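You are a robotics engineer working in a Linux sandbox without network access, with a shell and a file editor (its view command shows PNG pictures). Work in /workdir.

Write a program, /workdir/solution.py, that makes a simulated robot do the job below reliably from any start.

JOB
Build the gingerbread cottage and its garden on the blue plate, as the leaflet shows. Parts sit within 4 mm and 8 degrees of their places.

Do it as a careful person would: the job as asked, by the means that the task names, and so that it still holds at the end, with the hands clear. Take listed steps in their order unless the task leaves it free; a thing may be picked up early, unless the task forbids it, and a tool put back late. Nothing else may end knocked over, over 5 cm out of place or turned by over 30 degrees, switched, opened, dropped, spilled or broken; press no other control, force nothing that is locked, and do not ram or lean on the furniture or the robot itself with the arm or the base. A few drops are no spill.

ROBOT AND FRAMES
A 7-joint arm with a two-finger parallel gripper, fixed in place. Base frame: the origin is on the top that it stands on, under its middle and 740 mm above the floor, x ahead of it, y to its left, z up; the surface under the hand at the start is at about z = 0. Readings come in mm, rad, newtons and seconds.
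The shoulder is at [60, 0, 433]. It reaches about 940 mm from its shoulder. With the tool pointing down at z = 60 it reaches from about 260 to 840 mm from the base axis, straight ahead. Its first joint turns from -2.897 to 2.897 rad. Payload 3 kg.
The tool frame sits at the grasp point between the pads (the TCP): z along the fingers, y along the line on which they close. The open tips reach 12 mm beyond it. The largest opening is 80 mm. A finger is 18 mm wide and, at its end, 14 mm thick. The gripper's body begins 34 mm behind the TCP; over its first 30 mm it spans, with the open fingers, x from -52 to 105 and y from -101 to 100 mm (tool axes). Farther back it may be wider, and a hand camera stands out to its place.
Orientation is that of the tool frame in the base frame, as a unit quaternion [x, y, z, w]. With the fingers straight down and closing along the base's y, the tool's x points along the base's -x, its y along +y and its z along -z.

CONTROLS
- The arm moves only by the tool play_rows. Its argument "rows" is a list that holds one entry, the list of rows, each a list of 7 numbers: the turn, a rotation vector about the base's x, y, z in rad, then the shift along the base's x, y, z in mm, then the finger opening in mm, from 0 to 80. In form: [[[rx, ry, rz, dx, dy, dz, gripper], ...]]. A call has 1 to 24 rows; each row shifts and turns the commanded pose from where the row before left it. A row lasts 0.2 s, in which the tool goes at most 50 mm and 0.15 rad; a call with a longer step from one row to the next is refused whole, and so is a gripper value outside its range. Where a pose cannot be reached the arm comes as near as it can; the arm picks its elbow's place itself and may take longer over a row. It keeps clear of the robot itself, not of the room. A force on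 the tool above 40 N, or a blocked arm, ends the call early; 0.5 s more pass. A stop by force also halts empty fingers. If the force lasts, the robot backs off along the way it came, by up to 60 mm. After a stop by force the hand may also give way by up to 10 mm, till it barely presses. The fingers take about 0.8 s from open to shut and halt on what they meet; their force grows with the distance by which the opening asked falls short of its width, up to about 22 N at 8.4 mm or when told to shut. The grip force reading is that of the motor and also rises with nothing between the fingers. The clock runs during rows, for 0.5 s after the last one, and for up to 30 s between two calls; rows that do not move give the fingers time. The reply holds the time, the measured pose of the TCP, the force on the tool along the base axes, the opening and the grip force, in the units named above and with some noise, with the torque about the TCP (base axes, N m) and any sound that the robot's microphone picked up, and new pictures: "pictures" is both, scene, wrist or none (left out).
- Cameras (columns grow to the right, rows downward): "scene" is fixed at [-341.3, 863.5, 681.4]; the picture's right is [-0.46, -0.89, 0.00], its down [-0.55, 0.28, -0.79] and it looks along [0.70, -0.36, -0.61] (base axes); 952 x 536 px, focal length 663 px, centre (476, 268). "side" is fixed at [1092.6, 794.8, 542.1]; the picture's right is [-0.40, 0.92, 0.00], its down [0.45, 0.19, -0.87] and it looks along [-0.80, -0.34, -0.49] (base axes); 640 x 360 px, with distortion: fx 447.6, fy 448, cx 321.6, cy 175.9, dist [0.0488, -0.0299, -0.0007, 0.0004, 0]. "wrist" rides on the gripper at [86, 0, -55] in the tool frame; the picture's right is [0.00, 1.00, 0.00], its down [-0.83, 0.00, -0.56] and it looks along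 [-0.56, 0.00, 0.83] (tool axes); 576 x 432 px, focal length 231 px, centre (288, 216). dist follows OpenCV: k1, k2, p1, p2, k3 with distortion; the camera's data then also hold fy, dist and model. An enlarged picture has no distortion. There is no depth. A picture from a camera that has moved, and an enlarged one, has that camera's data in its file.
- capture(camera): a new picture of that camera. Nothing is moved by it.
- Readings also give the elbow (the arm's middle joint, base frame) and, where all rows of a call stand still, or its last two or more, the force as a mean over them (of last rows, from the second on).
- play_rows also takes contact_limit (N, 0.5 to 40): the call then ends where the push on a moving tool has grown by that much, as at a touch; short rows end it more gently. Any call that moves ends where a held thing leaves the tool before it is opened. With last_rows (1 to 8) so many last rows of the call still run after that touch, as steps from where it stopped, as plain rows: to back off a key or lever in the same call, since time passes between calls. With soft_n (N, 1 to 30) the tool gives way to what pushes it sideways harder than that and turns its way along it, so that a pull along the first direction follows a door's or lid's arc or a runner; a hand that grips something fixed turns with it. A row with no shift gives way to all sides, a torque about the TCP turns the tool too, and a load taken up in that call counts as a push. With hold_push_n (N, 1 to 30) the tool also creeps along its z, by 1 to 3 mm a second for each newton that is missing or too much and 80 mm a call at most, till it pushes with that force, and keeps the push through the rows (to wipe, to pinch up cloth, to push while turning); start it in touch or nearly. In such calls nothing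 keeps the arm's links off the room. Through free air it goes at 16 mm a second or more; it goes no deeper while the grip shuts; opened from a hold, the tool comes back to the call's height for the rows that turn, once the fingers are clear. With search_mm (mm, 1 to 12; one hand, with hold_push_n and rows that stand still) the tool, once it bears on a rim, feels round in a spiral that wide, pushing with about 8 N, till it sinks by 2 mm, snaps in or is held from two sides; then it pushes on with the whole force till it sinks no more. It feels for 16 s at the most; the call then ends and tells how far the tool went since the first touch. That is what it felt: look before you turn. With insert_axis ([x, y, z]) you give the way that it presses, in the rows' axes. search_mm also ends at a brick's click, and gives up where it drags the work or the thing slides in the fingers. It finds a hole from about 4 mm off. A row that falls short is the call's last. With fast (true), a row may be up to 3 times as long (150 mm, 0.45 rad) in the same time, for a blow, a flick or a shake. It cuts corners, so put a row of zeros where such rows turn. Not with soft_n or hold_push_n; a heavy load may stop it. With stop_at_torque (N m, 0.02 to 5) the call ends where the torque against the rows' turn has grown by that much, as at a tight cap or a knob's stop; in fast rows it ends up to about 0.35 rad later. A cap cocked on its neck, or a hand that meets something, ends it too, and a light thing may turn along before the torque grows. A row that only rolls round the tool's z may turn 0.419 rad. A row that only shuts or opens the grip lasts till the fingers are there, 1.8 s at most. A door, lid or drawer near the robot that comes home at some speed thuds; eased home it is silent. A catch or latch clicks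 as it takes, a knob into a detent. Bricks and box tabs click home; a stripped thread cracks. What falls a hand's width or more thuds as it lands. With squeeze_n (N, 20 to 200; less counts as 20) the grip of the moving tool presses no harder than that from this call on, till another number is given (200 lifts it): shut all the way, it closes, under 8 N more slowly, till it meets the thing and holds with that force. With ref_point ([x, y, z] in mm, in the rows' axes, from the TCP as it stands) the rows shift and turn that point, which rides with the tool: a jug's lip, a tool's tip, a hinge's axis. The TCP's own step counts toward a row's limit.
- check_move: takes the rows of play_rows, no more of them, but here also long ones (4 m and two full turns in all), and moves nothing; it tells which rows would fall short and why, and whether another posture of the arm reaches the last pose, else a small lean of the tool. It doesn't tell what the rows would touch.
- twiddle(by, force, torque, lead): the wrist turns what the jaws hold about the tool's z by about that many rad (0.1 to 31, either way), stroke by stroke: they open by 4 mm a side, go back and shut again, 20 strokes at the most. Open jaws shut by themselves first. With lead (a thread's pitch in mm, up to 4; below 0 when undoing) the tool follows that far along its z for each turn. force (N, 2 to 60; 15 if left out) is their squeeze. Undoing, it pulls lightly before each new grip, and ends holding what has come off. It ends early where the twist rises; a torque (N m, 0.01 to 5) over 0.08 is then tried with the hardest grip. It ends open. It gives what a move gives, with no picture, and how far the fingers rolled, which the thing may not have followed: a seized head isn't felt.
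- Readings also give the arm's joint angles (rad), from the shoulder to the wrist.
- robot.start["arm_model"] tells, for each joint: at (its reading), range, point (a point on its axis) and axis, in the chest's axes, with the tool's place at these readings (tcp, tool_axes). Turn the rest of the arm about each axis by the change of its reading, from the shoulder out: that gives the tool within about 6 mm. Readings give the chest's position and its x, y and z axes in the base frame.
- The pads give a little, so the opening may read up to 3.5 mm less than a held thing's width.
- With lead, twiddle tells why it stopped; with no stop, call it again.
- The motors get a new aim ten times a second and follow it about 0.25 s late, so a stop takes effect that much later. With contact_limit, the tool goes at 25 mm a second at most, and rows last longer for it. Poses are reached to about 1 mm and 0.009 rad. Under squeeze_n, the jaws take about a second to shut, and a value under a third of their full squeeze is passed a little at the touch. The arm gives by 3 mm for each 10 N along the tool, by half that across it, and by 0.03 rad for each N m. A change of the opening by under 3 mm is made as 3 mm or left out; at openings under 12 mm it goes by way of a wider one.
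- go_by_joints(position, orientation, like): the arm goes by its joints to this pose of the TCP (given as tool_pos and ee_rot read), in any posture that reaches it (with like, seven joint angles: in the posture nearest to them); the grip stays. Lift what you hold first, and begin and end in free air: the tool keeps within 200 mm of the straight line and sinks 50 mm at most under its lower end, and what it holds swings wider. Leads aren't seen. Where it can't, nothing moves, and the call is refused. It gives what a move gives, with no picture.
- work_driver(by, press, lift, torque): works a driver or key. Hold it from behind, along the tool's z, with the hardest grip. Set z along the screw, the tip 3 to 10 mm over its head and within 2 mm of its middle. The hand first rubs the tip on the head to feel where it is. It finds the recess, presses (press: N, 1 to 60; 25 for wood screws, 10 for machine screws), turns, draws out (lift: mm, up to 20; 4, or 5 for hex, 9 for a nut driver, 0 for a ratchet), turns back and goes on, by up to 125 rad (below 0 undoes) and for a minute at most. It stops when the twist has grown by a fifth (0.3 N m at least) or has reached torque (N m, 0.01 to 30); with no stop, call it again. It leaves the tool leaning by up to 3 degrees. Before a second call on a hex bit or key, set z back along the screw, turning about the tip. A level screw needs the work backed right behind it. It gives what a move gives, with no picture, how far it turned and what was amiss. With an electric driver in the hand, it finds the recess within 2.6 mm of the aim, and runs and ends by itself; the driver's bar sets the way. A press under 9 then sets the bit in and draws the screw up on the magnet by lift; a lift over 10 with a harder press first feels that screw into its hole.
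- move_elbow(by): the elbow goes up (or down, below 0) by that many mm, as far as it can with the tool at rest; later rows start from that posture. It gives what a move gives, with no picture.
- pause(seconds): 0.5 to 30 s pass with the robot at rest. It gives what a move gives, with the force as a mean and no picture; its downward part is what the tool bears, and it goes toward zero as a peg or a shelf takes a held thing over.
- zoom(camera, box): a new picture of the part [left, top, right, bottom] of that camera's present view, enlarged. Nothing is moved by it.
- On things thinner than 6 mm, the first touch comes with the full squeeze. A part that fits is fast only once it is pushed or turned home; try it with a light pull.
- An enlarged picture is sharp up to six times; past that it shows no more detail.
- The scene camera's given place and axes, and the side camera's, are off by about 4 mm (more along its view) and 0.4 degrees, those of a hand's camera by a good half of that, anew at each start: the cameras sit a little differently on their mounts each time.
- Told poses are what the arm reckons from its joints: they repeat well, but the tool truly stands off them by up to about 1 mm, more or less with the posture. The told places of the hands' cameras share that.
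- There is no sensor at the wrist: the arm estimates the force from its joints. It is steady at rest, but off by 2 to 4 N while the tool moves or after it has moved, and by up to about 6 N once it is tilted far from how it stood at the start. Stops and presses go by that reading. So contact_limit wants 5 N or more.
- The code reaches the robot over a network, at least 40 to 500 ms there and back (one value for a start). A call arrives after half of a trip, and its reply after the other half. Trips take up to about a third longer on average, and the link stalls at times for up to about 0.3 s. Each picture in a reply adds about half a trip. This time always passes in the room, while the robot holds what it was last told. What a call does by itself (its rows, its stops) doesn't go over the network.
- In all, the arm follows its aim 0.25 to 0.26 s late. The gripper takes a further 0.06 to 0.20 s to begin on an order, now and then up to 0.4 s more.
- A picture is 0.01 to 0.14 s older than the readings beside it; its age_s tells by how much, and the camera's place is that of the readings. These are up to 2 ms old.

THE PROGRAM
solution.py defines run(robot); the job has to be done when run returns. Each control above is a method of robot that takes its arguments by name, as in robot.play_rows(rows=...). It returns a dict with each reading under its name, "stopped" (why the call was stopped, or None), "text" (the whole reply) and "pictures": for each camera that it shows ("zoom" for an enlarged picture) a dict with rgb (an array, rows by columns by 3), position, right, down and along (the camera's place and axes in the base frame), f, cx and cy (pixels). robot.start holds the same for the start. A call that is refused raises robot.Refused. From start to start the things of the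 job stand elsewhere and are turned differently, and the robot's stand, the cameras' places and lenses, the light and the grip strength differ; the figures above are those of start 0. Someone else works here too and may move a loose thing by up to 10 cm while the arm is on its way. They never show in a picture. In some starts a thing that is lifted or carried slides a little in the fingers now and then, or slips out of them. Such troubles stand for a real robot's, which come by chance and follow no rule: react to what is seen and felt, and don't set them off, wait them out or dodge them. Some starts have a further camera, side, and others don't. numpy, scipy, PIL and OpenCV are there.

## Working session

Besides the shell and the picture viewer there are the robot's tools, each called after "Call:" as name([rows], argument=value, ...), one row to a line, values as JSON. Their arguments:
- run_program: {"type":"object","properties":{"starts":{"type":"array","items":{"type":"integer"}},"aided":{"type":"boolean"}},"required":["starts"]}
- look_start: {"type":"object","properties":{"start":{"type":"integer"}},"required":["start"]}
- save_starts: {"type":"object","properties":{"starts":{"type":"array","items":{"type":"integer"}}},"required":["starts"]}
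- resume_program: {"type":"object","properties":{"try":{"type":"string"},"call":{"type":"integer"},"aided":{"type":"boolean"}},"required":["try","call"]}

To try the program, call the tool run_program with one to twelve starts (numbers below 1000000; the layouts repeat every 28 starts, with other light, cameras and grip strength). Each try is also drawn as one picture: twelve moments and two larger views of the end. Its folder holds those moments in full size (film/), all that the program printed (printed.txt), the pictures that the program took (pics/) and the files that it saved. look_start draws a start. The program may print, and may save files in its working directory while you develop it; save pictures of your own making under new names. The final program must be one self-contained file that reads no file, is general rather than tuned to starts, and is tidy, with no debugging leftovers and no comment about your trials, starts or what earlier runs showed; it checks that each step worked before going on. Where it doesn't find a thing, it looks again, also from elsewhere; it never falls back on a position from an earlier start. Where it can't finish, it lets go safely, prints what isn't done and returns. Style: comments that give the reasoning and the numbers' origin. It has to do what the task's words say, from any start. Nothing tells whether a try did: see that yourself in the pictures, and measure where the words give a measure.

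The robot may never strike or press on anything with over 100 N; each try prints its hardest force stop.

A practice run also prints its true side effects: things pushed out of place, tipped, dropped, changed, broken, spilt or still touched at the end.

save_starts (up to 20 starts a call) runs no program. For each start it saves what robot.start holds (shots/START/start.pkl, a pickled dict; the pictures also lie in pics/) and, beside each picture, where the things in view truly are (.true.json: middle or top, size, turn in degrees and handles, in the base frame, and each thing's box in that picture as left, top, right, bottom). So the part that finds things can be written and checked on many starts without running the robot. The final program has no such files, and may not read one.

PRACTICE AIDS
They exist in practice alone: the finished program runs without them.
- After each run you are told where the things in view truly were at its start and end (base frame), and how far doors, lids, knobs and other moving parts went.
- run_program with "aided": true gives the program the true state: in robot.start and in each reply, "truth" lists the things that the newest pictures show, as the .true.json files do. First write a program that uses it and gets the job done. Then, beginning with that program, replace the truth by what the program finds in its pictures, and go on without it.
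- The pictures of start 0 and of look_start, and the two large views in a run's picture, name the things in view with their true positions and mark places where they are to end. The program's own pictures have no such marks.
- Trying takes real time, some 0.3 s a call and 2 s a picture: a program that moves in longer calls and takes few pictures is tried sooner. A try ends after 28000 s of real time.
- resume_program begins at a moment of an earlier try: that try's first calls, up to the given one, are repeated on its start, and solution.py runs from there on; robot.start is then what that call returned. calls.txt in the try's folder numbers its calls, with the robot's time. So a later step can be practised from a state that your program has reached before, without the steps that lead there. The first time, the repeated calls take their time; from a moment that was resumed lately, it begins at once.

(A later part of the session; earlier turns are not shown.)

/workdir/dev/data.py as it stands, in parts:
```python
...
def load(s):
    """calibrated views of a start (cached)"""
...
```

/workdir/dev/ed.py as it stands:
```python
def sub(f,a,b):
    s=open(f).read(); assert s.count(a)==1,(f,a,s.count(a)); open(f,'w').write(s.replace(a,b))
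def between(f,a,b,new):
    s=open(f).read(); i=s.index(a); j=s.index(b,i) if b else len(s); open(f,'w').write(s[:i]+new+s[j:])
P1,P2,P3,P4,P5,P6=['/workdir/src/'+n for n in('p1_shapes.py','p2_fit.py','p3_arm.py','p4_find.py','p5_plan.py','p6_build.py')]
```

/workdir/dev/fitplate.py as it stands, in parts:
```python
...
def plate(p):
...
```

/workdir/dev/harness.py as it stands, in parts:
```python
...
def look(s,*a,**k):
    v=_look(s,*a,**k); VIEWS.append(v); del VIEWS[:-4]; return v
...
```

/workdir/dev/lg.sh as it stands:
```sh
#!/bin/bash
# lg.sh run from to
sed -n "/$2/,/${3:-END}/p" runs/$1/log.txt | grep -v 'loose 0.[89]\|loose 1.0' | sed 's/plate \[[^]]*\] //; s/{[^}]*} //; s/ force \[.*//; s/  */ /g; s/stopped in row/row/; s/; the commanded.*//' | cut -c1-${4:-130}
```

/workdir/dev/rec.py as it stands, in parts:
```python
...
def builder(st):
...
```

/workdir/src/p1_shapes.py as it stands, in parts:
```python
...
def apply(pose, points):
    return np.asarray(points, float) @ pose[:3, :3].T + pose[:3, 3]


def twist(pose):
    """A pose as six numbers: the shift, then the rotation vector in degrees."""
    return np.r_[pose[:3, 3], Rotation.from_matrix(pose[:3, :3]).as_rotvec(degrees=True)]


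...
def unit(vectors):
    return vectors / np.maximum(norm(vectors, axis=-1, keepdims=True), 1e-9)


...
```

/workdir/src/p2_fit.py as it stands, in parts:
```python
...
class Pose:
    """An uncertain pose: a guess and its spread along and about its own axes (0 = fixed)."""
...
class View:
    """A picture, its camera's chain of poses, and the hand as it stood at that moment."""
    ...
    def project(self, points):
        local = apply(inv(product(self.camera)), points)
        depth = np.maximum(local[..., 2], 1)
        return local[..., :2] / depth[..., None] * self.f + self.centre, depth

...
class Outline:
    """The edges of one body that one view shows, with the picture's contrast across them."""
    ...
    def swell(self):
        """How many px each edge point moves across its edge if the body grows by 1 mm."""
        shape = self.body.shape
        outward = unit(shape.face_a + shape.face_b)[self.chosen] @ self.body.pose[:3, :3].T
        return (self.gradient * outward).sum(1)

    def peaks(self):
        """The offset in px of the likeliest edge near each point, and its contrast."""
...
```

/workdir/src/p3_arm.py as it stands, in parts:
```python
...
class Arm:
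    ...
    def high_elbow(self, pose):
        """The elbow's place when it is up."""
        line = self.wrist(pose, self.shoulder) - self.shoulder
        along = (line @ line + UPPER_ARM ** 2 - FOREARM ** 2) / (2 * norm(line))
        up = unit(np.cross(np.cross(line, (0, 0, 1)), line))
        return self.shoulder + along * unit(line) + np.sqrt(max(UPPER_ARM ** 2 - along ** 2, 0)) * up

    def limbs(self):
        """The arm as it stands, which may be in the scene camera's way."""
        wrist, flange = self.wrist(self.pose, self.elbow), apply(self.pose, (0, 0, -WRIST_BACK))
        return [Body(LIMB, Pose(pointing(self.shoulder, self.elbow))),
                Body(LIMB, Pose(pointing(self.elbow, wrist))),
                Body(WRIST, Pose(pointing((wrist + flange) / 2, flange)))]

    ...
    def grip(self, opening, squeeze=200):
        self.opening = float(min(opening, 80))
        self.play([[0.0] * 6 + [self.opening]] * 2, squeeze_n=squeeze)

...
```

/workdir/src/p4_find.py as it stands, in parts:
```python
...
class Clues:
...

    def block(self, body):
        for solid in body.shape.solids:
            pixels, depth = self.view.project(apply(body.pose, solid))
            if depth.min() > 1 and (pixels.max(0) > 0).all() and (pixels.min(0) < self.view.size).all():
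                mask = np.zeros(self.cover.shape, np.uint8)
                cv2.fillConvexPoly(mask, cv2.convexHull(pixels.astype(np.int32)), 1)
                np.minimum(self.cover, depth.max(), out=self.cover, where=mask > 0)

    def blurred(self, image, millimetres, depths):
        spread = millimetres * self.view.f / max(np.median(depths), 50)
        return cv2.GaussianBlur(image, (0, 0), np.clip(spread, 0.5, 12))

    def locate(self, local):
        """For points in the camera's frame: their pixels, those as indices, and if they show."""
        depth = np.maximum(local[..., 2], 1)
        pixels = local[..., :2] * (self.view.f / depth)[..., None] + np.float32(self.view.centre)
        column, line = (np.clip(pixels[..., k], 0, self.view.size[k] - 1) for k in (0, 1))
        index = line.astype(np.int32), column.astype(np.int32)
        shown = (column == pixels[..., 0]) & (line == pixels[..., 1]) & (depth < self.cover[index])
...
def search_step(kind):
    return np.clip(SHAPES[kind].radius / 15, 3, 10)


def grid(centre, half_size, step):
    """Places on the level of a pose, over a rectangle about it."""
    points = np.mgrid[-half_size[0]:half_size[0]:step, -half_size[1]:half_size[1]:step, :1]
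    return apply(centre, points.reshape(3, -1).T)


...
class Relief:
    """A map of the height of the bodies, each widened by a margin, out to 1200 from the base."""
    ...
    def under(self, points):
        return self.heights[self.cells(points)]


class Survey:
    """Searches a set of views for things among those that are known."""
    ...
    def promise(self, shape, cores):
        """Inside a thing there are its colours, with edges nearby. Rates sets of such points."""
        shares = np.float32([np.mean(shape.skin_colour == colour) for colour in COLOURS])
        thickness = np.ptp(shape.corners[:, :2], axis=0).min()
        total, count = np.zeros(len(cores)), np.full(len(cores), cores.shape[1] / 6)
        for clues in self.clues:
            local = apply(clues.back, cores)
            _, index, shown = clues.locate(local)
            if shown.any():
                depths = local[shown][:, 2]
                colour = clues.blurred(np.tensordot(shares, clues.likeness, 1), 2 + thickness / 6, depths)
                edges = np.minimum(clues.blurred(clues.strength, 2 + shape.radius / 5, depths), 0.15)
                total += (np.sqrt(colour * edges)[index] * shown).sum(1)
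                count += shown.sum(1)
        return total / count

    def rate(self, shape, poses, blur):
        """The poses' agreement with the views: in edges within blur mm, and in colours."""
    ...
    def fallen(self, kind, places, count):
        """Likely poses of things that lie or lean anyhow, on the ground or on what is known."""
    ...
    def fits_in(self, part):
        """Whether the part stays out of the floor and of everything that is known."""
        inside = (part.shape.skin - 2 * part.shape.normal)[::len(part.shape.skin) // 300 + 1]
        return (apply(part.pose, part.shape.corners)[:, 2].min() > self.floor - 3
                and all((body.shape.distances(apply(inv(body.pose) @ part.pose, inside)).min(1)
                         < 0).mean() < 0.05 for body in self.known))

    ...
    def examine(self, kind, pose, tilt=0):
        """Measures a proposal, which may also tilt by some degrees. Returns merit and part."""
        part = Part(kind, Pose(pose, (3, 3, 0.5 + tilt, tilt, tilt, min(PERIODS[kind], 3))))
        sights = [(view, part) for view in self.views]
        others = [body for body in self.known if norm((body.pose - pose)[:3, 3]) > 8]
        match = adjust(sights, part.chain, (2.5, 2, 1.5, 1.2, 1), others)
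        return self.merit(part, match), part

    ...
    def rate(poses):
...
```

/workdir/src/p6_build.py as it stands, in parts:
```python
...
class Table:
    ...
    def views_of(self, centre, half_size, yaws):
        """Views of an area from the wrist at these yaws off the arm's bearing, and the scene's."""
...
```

View /workdir/dev/a.jpg

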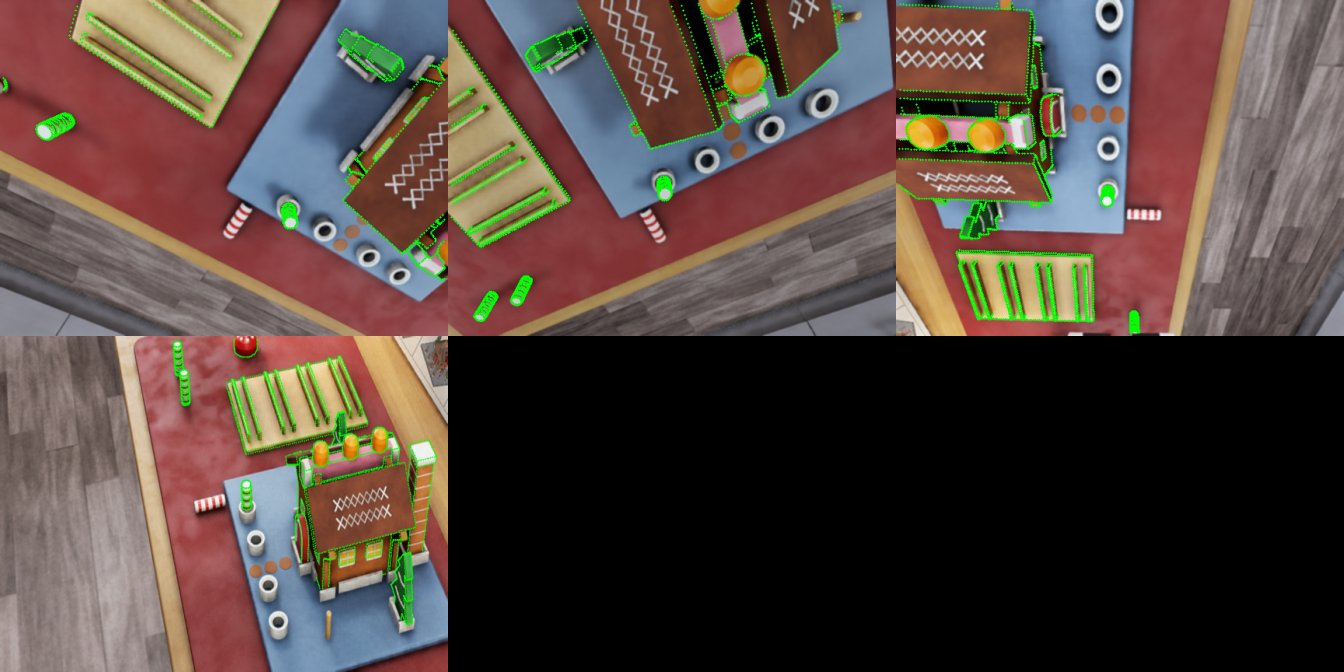

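```bash
cd /workdir/dev; cat logs.py | head -30; cat > sk.py <<'E'
from rec import *
def seekrec(f):
    d=pickle.load(open(f,'rb')); b=builder(d['st']); a=b.arm; V=[]
    for v in d['views']:
        a.pose=v['tool']; a.elbow=a.high_elbow(a.pose); tool=Pose(v['tool'])
        p=dict(rgb=cv2.imdecode(v['rgb'],1),f=v['f'],cx=v['c'][0],cy=v['c'][1])
        w=View(p,[tool,a.mount] if v['cam']=='wrist' else [a.scene],tool,v['width'],a.limbs()); w.rgb=p['rgb'].astype(np.float32); w.raw=p['rgb']; V.append(w)
    return d,b,V
E
cat > t.py <<'E'
from sk import *
np.set_printoptions(suppress=True,precision=2,linewidth=200)
for f,true in (('032_start1/s0835',(-203,-108)),('032_start25/s0664',(-112,-135))):
    d,b,V=seekrec('../runs/'+f+'.pkl'); S=Survey(V,b.floor,b.things); P=b.plate.pose; kind='post'; shape=SHAPES[kind]
    places=grid(d['centre'],d['half'],search_step(kind)); step=3
    tops = Relief(S.known, S.floor, shape.radius).under(places)
    middles = np.vstack([np.c_[places[:, :2], np.full(len(places), z)][z < tops + shape.radius] for z in np.arange(S.floor + 4, S.floor + TALLEST + 20, step)])
    pr=S.promise(shape,middles[:,None]); o=np.argsort(-pr); loc=apply(inv(P),middles[o]); near=(norm(loc[:,:2]-true,axis=1)<12)&(loc[:,2]<2)
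    print(f,len(middles),'ranks',np.flatnonzero(near)[:8],pr[o][near][:3],pr[o][[0,100,1500]],loc[0])
    for pose in S.fallen(kind,places,6):
        m,part=S.examine(kind,pose,4); (e,),(c,)=S.rate(shape,part.pose[None],.8)
        print('  ',apply(inv(P)@part.pose,shape.middle),'tilt %.0f'%np.degrees(np.arccos(part.pose[2,2])),'merit %.2f e %.2f c %.2f'%(m,e,c),S.fits_in(part))
E
export OMP_NUM_THREADS=1; python3 t.py
```

```text
import sys,pickle,glob,os
src=''.join(open(f).read() for f in sorted(glob.glob('/workdir/src/p[1-9]*.py')))
exec(src,globals())
from layout import true_plate,kit_poses,KIT
def mkview(l,mount,scene,spread=(0,)*6):
    tool=Pose(l['tool'],spread)
    v=View(dict(rgb=l['rgb'],f=l['f'],cx=l['c'][0],cy=l['c'][1]),[tool,mount] if l['cam']=='wrist' else [scene],tool,l['width']); v.rgb=l['rgb'].astype(np.float32); v.tag=l['tag']
    return v
def draw(v,bodies,blockers=(),k=1):
    im=cv2.resize(v.rgb[...,::-1].clip(0,255).astype(np.uint8),None,fx=k,fy=k,interpolation=cv2.INTER_LINEAR)
    for b in bodies:
        o=Outline(v,b,blockers)
        if len(o.chosen):
            for p in v.project(apply(b.pose,b.shape.edge[o.chosen]))[0]*k: im[int(p[1]),int(p[0])]=(0,255,0)
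    return im
np.set_printoptions(suppress=True,linewidth=200,precision=2)
032_start1/s0835 124340 ranks [8857 9004 9219 9230 9235 9276 9426 9454] [0.27 0.27 0.27] [0.3  0.3  0.29] [-144.95 -236.42   -1.  ]
   [-29.36 -92.52  19.41] tilt 4 merit 0.26 e 0.44 c 0.65 False
   [-30.05 -93.26  20.02] tilt 5 merit 0.23 e 0.43 c 0.61 False
   [-28.69 -92.24  18.33] tilt 174 merit 0.24 e 0.46 c 0.57 False
   [-29.5  -93.34  25.59] tilt 6 merit 0.13 e 0.37 c 0.54 False
   [-74.39 -94.22  18.62] tilt 0 merit 0.20 e 0.35 c 0.62 False
   [-28.95 -92.02  18.12] tilt 175 merit 0.21 e 0.42 c 0.53 False
032_start25/s0664 142144 ranks [2494 2611 2633 2683 2694 2699 2767 2768] [0.28 0.28 0.28] [0.3  0.29 0.28] [-271.38 -125.05   37.59]
   [-282.02 -133.59   17.04] tilt 1 merit 0.16 e 0.32 c 0.61 False
   [-282.58 -134.31   14.79] tilt 0 merit 0.19 e 0.31 c 0.74 False
   [-73.27 -92.16  19.94] tilt 4 merit 0.17 e 0.39 c 0.52 False
   [-73.94 -91.75  27.46] tilt 177 merit 0.14 e 0.35 c 0.55 False
   [-284.03 -134.     13.35] tilt 175 merit 0.17 e 0.30 c 0.70 False
   [-281.88 -133.42   15.91] tilt 178 merit 0.16 e 0.31 c 0.61 False
```

```bash
cd /workdir/dev; cp -r ../src ../old/src_v2c; cat > t2.py <<'E'
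from ed import *
between(P4,'    def block(self, body):','    def blurred(', '''    def block(self, body):
        """Enters a body's depth, less 1 mm and 1 px wider, so that it is not found once more."""
        view, shape = self.view, body.shape
        faces = np.split(shape.planes @ inv(self.back @ body.pose), shape.starts[1:])
        for solid, planes in zip(shape.solids, faces):
            pixels, depth = view.project(apply(body.pose, solid))
            low, high = np.clip([pixels.min(0) - 2, pixels.max(0) + 3], 0, view.size).astype(int)
            planes = planes[planes[:, 3] > 0]  # a ray enters at the last plane that faces it
            if depth.min() > 1 and (high > low).all() and len(planes):
                mask = np.zeros((high - low)[::-1], np.uint8)
                cv2.fillConvexPoly(mask, cv2.convexHull((pixels - low).astype(np.int32)), 1)
                spots = cv2.dilate(mask, None).T.nonzero() + low[:, None]
                rays = np.c_[(spots.T - view.centre) / view.f, np.ones(spots.shape[1])]
                entry = (planes[:, 3] / np.maximum(-rays @ planes[:, :3].T, 1e-6)).max(1)
                index = spots[1], spots[0]
                self.cover[index] = np.minimum(self.cover[index], np.minimum(entry, depth.max()) - 1)

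''')
sub(P4,'''                colour = clues.blurred(np.tensordot(shares, clues.likeness, 1), 2 + thickness / 6, depths)
''','''                colour = sum(np.minimum(clues.blurred(likeness, 2 + thickness / 6, depths), share)
                             for likeness, share in zip(clues.likeness, shares) if share)
''')
E
python3 t2.py; time python3 t.py
```

```text
032_start1/s0835 124340 ranks [46 55 59 62 66 71 73 81] [0.35 0.35 0.35] [0.36 0.35 0.33] [-38.47 -10.46  97.97]
   [-203.09 -109.13   -2.57] tilt 92 merit 0.26 e 0.32 c 0.85 True
   [-204.17 -108.71   -2.69] tilt 92 merit 0.25 e 0.32 c 0.81 True
   [-32.21 -92.37  20.52] tilt 5 merit 0.11 e 0.28 c 0.46 False
   [-29.88 -93.32  20.95] tilt 6 merit 0.15 e 0.38 c 0.45 False
   [-204.06 -108.78   -2.69] tilt 93 merit 0.24 e 0.31 c 0.80 True
   [-203.3  -109.37   -3.39] tilt 95 merit 0.27 e 0.37 c 0.81 True
032_start25/s0664 142144 ranks [10 12 13 18 20 21 22 23] [0.36 0.36 0.36] [0.37 0.36 0.33] [-275.58 -129.33   34.58]
   [-282.07 -133.69   17.02] tilt 1 merit 0.19 e 0.33 c 0.72 False
   [-107.33 -136.53   -2.15] tilt 89 merit 0.17 e 0.30 c 0.72 True
   [-107.04 -134.63   -0.29] tilt 92 merit 0.18 e 0.28 c 0.76 True
   [-282.01 -133.55   15.57] tilt 178 merit 0.16 e 0.31 c 0.62 False
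   [-282.1  -133.56   15.28] tilt 179 merit 0.18 e 0.31 c 0.70 False
   [-107.18 -126.85    0.2 ] tilt 91 merit 0.16 e 0.27 c 0.73 False
real	0m15.097s
user	0m16.977s
sys	0m1.139s
```

```bash
cd /workdir/dev; cat show.py; export OMP_NUM_THREADS=1; python3 show.py 032_s1:734:ws 032_s1:738:ws 032_s1:751:ws
```

```text
from teval import *
def marks(v,part,blockers,k=2,size=440):
    o=Outline(v,part,blockers); im=v.raw[...,::-1].copy(); c=v.project(apply(part.pose,part.shape.corners))[0]
    lo=np.maximum(c.min(0)-15,0).astype(int); hi=np.minimum(c.max(0)+15,v.size).astype(int); k=size/(hi-lo).max()
    im=cv2.resize(im[lo[1]:hi[1],lo[0]:hi[0]],None,fx=k,fy=k,interpolation=cv2.INTER_CUBIC)
    if len(o.chosen)>=5:
        w,h=tally([o])
        for p,g in zip((v.project(o.points)[0]-lo)*k,h): cv2.circle(im,(int(p[0]*16),int(p[1]*16)),18,(0,255,0) if g>.2 else (255,0,255),-1,cv2.LINE_AA,4)
    return np.pad(im[:size,:size],((0,size-min(size,im.shape[0])),(0,size-min(size,im.shape[1])),(0,0)))
if __name__=='__main__':
    ims=[]
    for a in sys.argv[1:]:
        s,n,w=a.split(':'); run=s if '_' in s else '031_s'+s; d,b,V,part,p0,m=replay('../runs/%s/m%04d.pkl'%(run.replace('_s','_start'),int(n))); print(a,'%.2f'%m,twist(inv(p0)@part.pose))
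        for c in w: ims.append(marks(V[{'w':min(1,len(V)-1),'s':-1}[c]],part,b.things))
    ims+=[ims[0]*0]*(-len(ims)%3); cv2.imwrite('a.jpg',np.vstack([np.hstack(ims[i:i+3]) for i in range(0,len(ims),3)]),[1,90])
032_s1:734:ws 0.74 [ 0.01  0.    0.01  0.   -0.    0.  ]
032_s1:738:ws 0.84 [ 3.42 -0.03 -1.27 -0.03 -0.46 -0.02]
032_s1:751:ws 0.81 [ 3.55 -0.3  -1.34 -0.54 -0.38 -0.04]
```

View /workdir/dev/a.jpg

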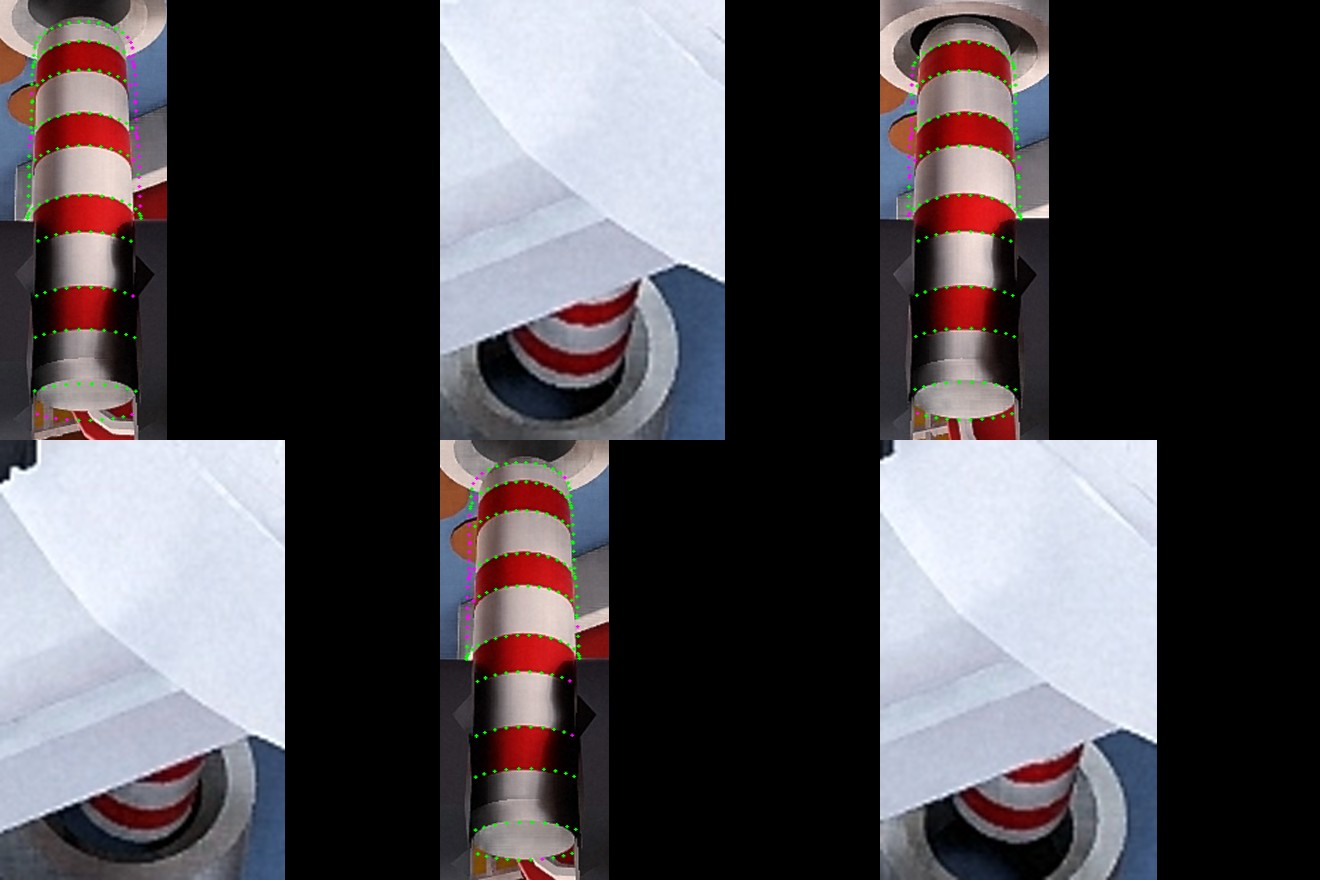

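```bash
cd /workdir/dev; cat mfit2.py; ls ../runs/03[12]*/v*_post.jpg | wc -l
```

```text
from teval import *
def keys(shape):
    out=[]
    for F in (shape.face_a,shape.face_b):
        d=(F*shape.edge).sum(1); K=[]
        for n,dd,p in zip(F,d,shape.edge):
            k=np.abs(shape.distances(p[None])[0]).argmin(); r=np.hypot(n[0],n[1])
            h=(round(r,2),round(n[2],2)) if len(shape.solids[k])>=16 and shape is not SHAPES['door'] else (round(abs(n[0]),2),round(abs(n[1]),2),round(n[2],2))
            K.append((shape.colours[k],*[float(x)+0 for x in h],round(float(dd),0)+0))
        out.append(K)
    return out
def job(f):
    d,b,V,part,p0,m=replay(f); t=truth_of(d,part)
    if not m>.6 or (t and norm(t['centre']-apply(part.pose,part.shape.middle))>2.2): return None
    link=part.chain[0] if d['tag']=='loose' else part.chain[-1] if d['tag']=='built' else b.load.slide
    sp={'loose':(1.5,1.5,.3,.2,.2,1),'built':(1,1,.3,.7,.7,1),'held':(.7,.3,.7,.5,.5,.5)}[d['tag']]
    if d['tag']=='held':
        if t and norm(t['centre']-apply(p0,part.shape.middle))>2.2: return None
    rows=[]; drift=twist(inv(link.guess)@link.value)
    if norm(drift[:3])>3: return None
    for v in V[-2:]:
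        for o in outlines([(v,part)],b.things):
            o.look(2); off,c=o.peaks(); S=part.shape; R=part.pose[:3,:3]; na,nb=S.face_a[o.chosen]@R.T,S.face_b[o.chosen]@R.T; cc=(na*nb).sum(1)[:,None]; g=o.gradient
            smooth=cc>.8; A=np.where(smooth,(na+nb)/(1+cc)/2,(na-cc*nb)/(1-cc**2+1e-9)); B=np.where(smooth,(na+nb)/(1+cc)/2,(nb-cc*na)/(1-cc**2+1e-9))
            ga,gb=(g*na).sum(1),(g*nb).sum(1); bev=np.where(o.trust==1,-np.where(abs(ga)<abs(gb),ga,gb),-(ga+gb)/2)*(cc[:,0]<.3)
            w=o.trust*np.clip((c-6)/20,0,1)/(.5+(.2*o.scale)**2); e=S.line[o.chosen]; w/=1+np.bincount(e,w)[e]*(.2*o.scale)**2
            rows.append((o.chosen,off,w,np.c_[o.slopes(link),o.slopes(v.slack)[:,:2]*(v.tool not in v.camera)],(g*A).sum(1),(g*B).sum(1),bev,np.full(len(w),o.scale)))
    return (part.kind,np.r_[sp,.7,.7],np.r_[drift,0,0],[np.concatenate(x) for x in zip(*rows)]) if rows else None
if __name__=='__main__':
    F=sorted(glob.glob('../runs/'+sys.argv[1]+'/m*.pkl'))
    with Pool(2) as p: R=[r for r in p.map(job,F,4) if r]
    for kind in sys.argv[2].split(','):
        kind=kind.replace('_',' '); S=SHAPES[kind]; Ka,Kb=keys(S); U=sorted(set(Ka+Kb)); ia,ib=np.array([U.index(k) for k in Ka]),np.array([U.index(k) for k in Kb]); n=len(U)+1
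        win=np.array([k[0]=='window' for k in Ka]); x=np.zeros(n); Rk=[r for r in R if r[0]==kind]; P=[np.zeros(8) for r in Rk]
        for it in range(8):
            H=np.eye(n)/1**2; g=np.zeros(n)
            for (_,sp,dr,(ch,off,w,J,A,B,bev,sc)),p in zip(Rk,P):
                M=np.zeros((len(ch),n)); np.add.at(M,(np.arange(len(ch)),ia[ch]),A); np.add.at(M,(np.arange(len(ch)),ib[ch]),B); M[:,-1]=bev*~win[ch]
                ww=w/(1+((off-M@x-J@p)/(sc*(1.5 if it<3 else .6)))**2)**2
                Hp=J.T@(J*ww[:,None])+np.diag(sp**-2.); C=M.T@(J*ww[:,None]); gp=J.T@(ww*off)-dr/sp**2
                p[:]=np.linalg.solve(Hp,gp-C.T@x); H+=M.T@(M*ww[:,None])-C@np.linalg.solve(Hp,C.T); g+=M.T@(ww*off)-C@np.linalg.solve(Hp,gp)
            x=np.linalg.solve(H,g)
        s=np.sqrt(np.diag(inv(H))); print(kind,len(Rk),'bevel %.2f'%x[-1]); print('   ','; '.join('%s %s %.1f'%(k[0][:3],k[1:],v) for k,v,e in zip(U,x,s) if e<.35 and (abs(v)>.25 or kind in('wall','roof panel'))).replace('.0,',',').replace(', ',',').replace('.0)',')'))
131
```

```bash
cd /workdir/dev; export OMP_NUM_THREADS=1; time python3 mfit2.py '032_*' post,wall,roof_panel,gable,tree,chimney,gumdrop,door,ridge 2>&1 | cut -c1-1200
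```

```text
post 37 bevel 0.34
    red (0,-1,-12) -0.3; red (0,-1,-3) -0.4; red (0,1,7) 0.8; red (0,1,16) 0.7; red (0,1,26) 0.6; red (0,1,35) 0.5; whi (0,-1,0) -0.3
wall 29 bevel 0.03
    gin (0,0,-1,0) 0.0; gin (0,0,1,66) -0.2; gin (0,1,0,4) 0.0; gin (1,0,0,38) 0.2; win (0,0,-1,-29) 0.8; win (0,0,1,47) -0.7; win (0,1,0,5) 0.1; win (1,0,0,-7) -0.1; win (1,0,0,27) -0.1
roof panel 53 bevel -0.36
    bro (0,0,-1,0) 0.0; bro (0,0,1,58) -0.1; bro (0,1,0,4) -0.1; bro (1,0,0,60) -0.2
gable 40 bevel -0.01
    gin (0.62,0,0.78,89) 0.3; gin (0.64,0,0.77,89) 0.3; gin (0.65,0,0.76,97) -0.3; gin (0.7,0,-0.71,3) 0.5; gin (0.91,0,0.42,38) -0.4; gin (1,0,0,-7) 0.6; win (0,0,-1,-63) 0.6; win (0,0,-1,-27) 0.5; win (0,0,1,41) -0.6; win (0,0,1,81) -0.7; win (1,0,0,37) 0.3
tree 55 bevel -0.04
    gre (0,0,-1,-61) 0.3; gre (0,0,-1,0) -0.8; gre (0,0,1,80) 0.3; gre (0.87,0,0.5,36) 0.3; gre (1,0,0,11) -0.3
chimney 17 bevel 0.36
    whi (0,0,-1,-119) 0.4
gumdrop 70 bevel -0.19
    ora (0,-1,0) -0.3; ora (0,1,18) -0.9
door 26 bevel -0.05
    
ridge 28 bevel 0.11
    pin (0,0,-1,0) 0.3; whi (0,0,-1,0) -0.3; whi (0,0,1,20) -0.5
real	1m1.937s
user	1m53.537s
sys	0m5.457s
```

```bash
cd /workdir/dev; cat > t.py <<'E'
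from teval import *
F=[f for f in sorted(glob.glob('../runs/03[12]*/v*_post.jpg'))]
S=SHAPES['post']; side=np.abs(S.tangent[:,2])>.9
for f in F:
    g=re.match(r'(.*)/v(\d+)_(\w+?)_(\w+)',f)
    if g[3]=='built': continue
    d=pickle.load(open(f'{g[1]}/m{g[2]}.pkl','rb')); b=builder(d['st']); V=views_of(d,b.arm)
    if g[3]=='held':
        if norm(twist(inv(b.load.slide.guess)@b.load.slide.value))>0.01 : continue
        v=V[1]; b.load.slide.value=b.load.slide.guess; part=b.load.part(v.tool); lean=np.degrees(np.arccos(-b.load.grip.pose[2,2]))
    else: continue
    o=Outline(v,part,[]); o.look(1.5); off,c=o.peaks(); sw=o.swell(); ch=o.chosen; z=S.edge[ch,2]; s=side[ch]&(c>15)
    eye=apply(inv(part.pose),v.eye); left=np.cross(eye,S.edge[ch])[:,2]>0
    r=[np.median((off/sw)[s&(left==k)]) for k in(0,1)]
    up=o.gradient@part.pose[:3,2]; front=(S.edge[ch,:2]@unit(eye[:2])>4)&~side[ch]&(c>15)
    zs=[np.median((off/up)[front&(abs(z-h)<.2)]) if (front&(abs(z-h)<.2)).any() else np.nan for h in np.unique(S.edge[~side,2].round(1))]
    print(g[1][-10:],g[2],'lean %.0f'%lean,twist(b.load.slide.value)[[0,2,4]],'dr %.2f'%np.mean(r),np.round(zs,1))
E
python3 t.py 2>&1 | grep -v Warn | head -40
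```

```text
31_start25 0586 lean 15 [-0.   -0.5  -0.05] dr -0.34 [-1.  -0.3 -0.3 -0.3 -0.3 -0.4 -0.3 -0.4 -0.3 -0.7]
31_start25 0616 lean 45 [ 0.    0.99 -0.02] dr -0.46 [ 9.8  8.7  nan  1.3  nan -0.6  nan -1.1  nan  nan]
31_start25 0758 lean 45 [-0.    1.26 -0.09] dr 0.08 [20.5 18.5  nan  8.5  nan  0.5  nan -0.5  nan  nan]
31_start25 0788 lean 45 [ 0.    2.22 -0.05] dr -0.08 [ 0.4 -0.9  nan -0.1  nan  0.5  nan  0.9  nan  nan]
31_start25 0842 lean 45 [-0.   -0.23  0.03] dr -0.38 [ 5.   4.6  nan  0.9  nan  0.1  nan -0.4  nan  nan]
031_start3 1346 lean 15 [-0.    0.51 -0.03] dr -0.28 [-1.1 -0.5 -0.4 -0.5 -0.4 -0.5 -0.4 -0.6 -0.5 -0.9]
031_start3 1376 lean 45 [-0.    0.98 -0.02] dr -0.55 [ 9.   7.3  nan  0.1  nan -0.6  nan -0.6  nan  nan]
031_start3 1405 lean 45 [0.   0.25 0.07] dr -0.25 [ 0.8 -0.9  nan -1.3  nan -1.5  nan -1.4  nan  nan]
031_start3 1434 lean 45 [-0.   -0.08 -0.25] dr -0.22 [ 2.9  1.5  nan -1.1  nan -0.   nan  1.6  nan  nan]
032_start1 0701 lean 15 [-0.    1.23  0.23] dr -0.51 [-0.1  0.6  0.7  0.6  0.7  0.6  0.7  0.5  0.7  0.3]
032_start1 0709 lean 15 [-1.83  2.02  1.82] dr -0.53 [ nan  nan  1.8  0.4  0.3  0.1  0.1 -0.2 -0.1 -0.4]
032_start1 0730 lean 15 [-0.    0.62  0.18] dr -0.60 [0.  0.7 0.8 0.7 0.8 0.6 0.7 0.5 0.6 0.2]
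032_start1 0777 lean 15 [-0.    0.48  0.22] dr -0.63 [-0.1  0.6  0.7  0.6  0.7  0.6  0.7  0.5  0.7  0.3]
032_start1 0798 lean 15 [-2.96  1.77 -1.48] dr -0.63 [-0.4  0.1  0.1 -0.   0.  -0.1  0.1 -0.1  0.2 -0.1]
32_start25 0624 lean 15 [-0.   -0.21  0.25] dr -0.30 [0.  0.7 0.8 0.8 0.8 0.8 0.9 0.8 1.  0.6]
32_start25 0773 lean 15 [-0.    1.04  0.23] dr -0.18 [0.1 0.9 0.9 0.8 0.9 0.8 0.9 0.8 0.9 0.6]
32_start25 0802 lean 45 [ 0.   -0.29 -0.27] dr 0.47 [ 1.3 -0.1  nan -1.4  nan -0.6  nan -1.6  nan  nan]
32_start25 0810 lean 45 [ 0.   -0.28 -0.27] dr -0.30 [-1.  -2.6  nan -1.6  nan -1.6  nan -2.   nan  nan]
```

```bash
cd /workdir; for r in 1 3 25; do dev/lg.sh 032_start$r 'STEP 10' 'STEP 11' 150 | grep -v STEP; echo; done; grep -c 'left the tool' runs/032_*/log.txt; grep -h 'STEP\|left the tool' runs/032_*/log.txt | grep -B1 'STOP.*left' | cut -c1-140 | grep -v '^--' | awk '/STEP/{s=$5} /STOP/{print s, $(NF-1), $NF}' | sort | uniq -c
```

```text
529 698 plan g0 seat 0.5s
542 715 pinch 6 19.8/2.3 26.6 21.7 19.8/3.2
548 723 held 0.95 0.79 sl [ 0.2 -0.4] part [-0.2 0. 0.6 0. -0.3 -0. ] ERR [ 0. -1. -3.] tilt 0/0 gain 2.9
552 730 held 0.87 0.84 sl [-0. -0.1] part [-0.3 0.1 2.1 0.1 0.2 -0.4] ERR [-0. 0. -2.] tilt 0/1 gain 5.9
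553 734 move err [0.1 0.1 1. ] [ 0.1 -0.2 0.1] w 19.8 2.4
556 734 held 0.90 0.81 sl [0.3 0.1] part [-0.3 0.1 2.1 0.1 0.2 -0.4] ERR [ 1. 0. -1.] tilt 0/0 gain 2.3
557 737 grip 31.45 -> 31.5 0.1
561 739 built 0.88 0.85 sl [-0. -0.] part [-0.2 0.6 -0.1 -0. 0.1 -0. ] ERR [ 0. 1. -0.] tilt 0/0

557 800 plan g0 seat 0.5s
567 814 pinch 3 25.5 21.4 19.6/3.0
573 823 held 0.90 0.86 sl [-0.3 0.3] part [-0.1 -0. 1. 0. -0.3 0.4] ERR [-0. -0. 0.] tilt 1/1 gain 4.3
577 830 held 0.89 0.87 sl [-0.5 -0.1] part [-0.3 -0.3 1.5 -0.1 -0.1 1.2] ERR [ 0. -1. 0.] tilt 0/0 gain 3.7
578 834 move err [0. 0.5 0.5] [ 0.1 -0.1 0.2] w 19.6 2.7
581 834 held 0.90 0.71 sl [-0.2 -0.1] part [-0.3 -0.3 1.5 -0.1 -0.1 1.2] ERR [-0. -1. -1.] tilt 0/0 gain 2.6
582 838 grip 31.45 -> 31.5 0.1
586 840 built 0.87 0.90 sl [-0.4 0. ] part [-0. 0.8 -0.2 0.4 0. 0.3] ERR [-0. -0. -0.] tilt 0/0

467 694 plan g0 seat 0.6s
470 698 loose 0.74 [-0.7 -0.2 -0.1 0.8] ERR [-1. 0. -1.] tilt 0/0
477 709 pinch 3 25.5 21.4 19.4/3.8
483 717 held 0.92 0.69 sl [-0.5 -1.1] part [ 0.5 -0. 0.8 0. -0.1 0. ] ERR [ 0. 1. -1.] tilt 0/0 gain 2.8
487 726 held 0.90 0.74 sl [-0.2 -1.2] part [ 0.5 -0. 0.8 -0. -0.1 -0. ] ERR [-0. 1. -1.] tilt 0/0 gain 2.9
488 730 move err [0.2 0.1 1.8] [ 0.4 -0.2 0.3] w 19.4 3.4
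491 730 held 0.91 0.72 sl [-0.8 -0.5] part [ 0.5 -0. 0.8 -0. -0.1 -0. ] ERR [-1. -0. -2.] tilt 1/1 gain 1.8
492 734 grip 31.45 -> 31.3 0.1
496 736 built 0.92 0.90 sl [-0.6 -0.2] part [ 0.3 0.4 -0.7 -0.1 -0.4 -0.3] ERR [ 0. -0. 0.] tilt 0/0

runs/032_start1/log.txt:4
runs/032_start25/log.txt:4
runs/032_start3/log.txt:2
runs/032_start6/log.txt:3
      2 chimney 19.4 3.3
      1 chimney 19.4 3.5
      1 gable 6.9 0.0
      1 gumdrop 17.3 3.4
      1 gumdrop 17.3 3.7
      1 post 0.0 16.7
      1 post 0.7 0.1
      1 roof 6.8 0.0
```

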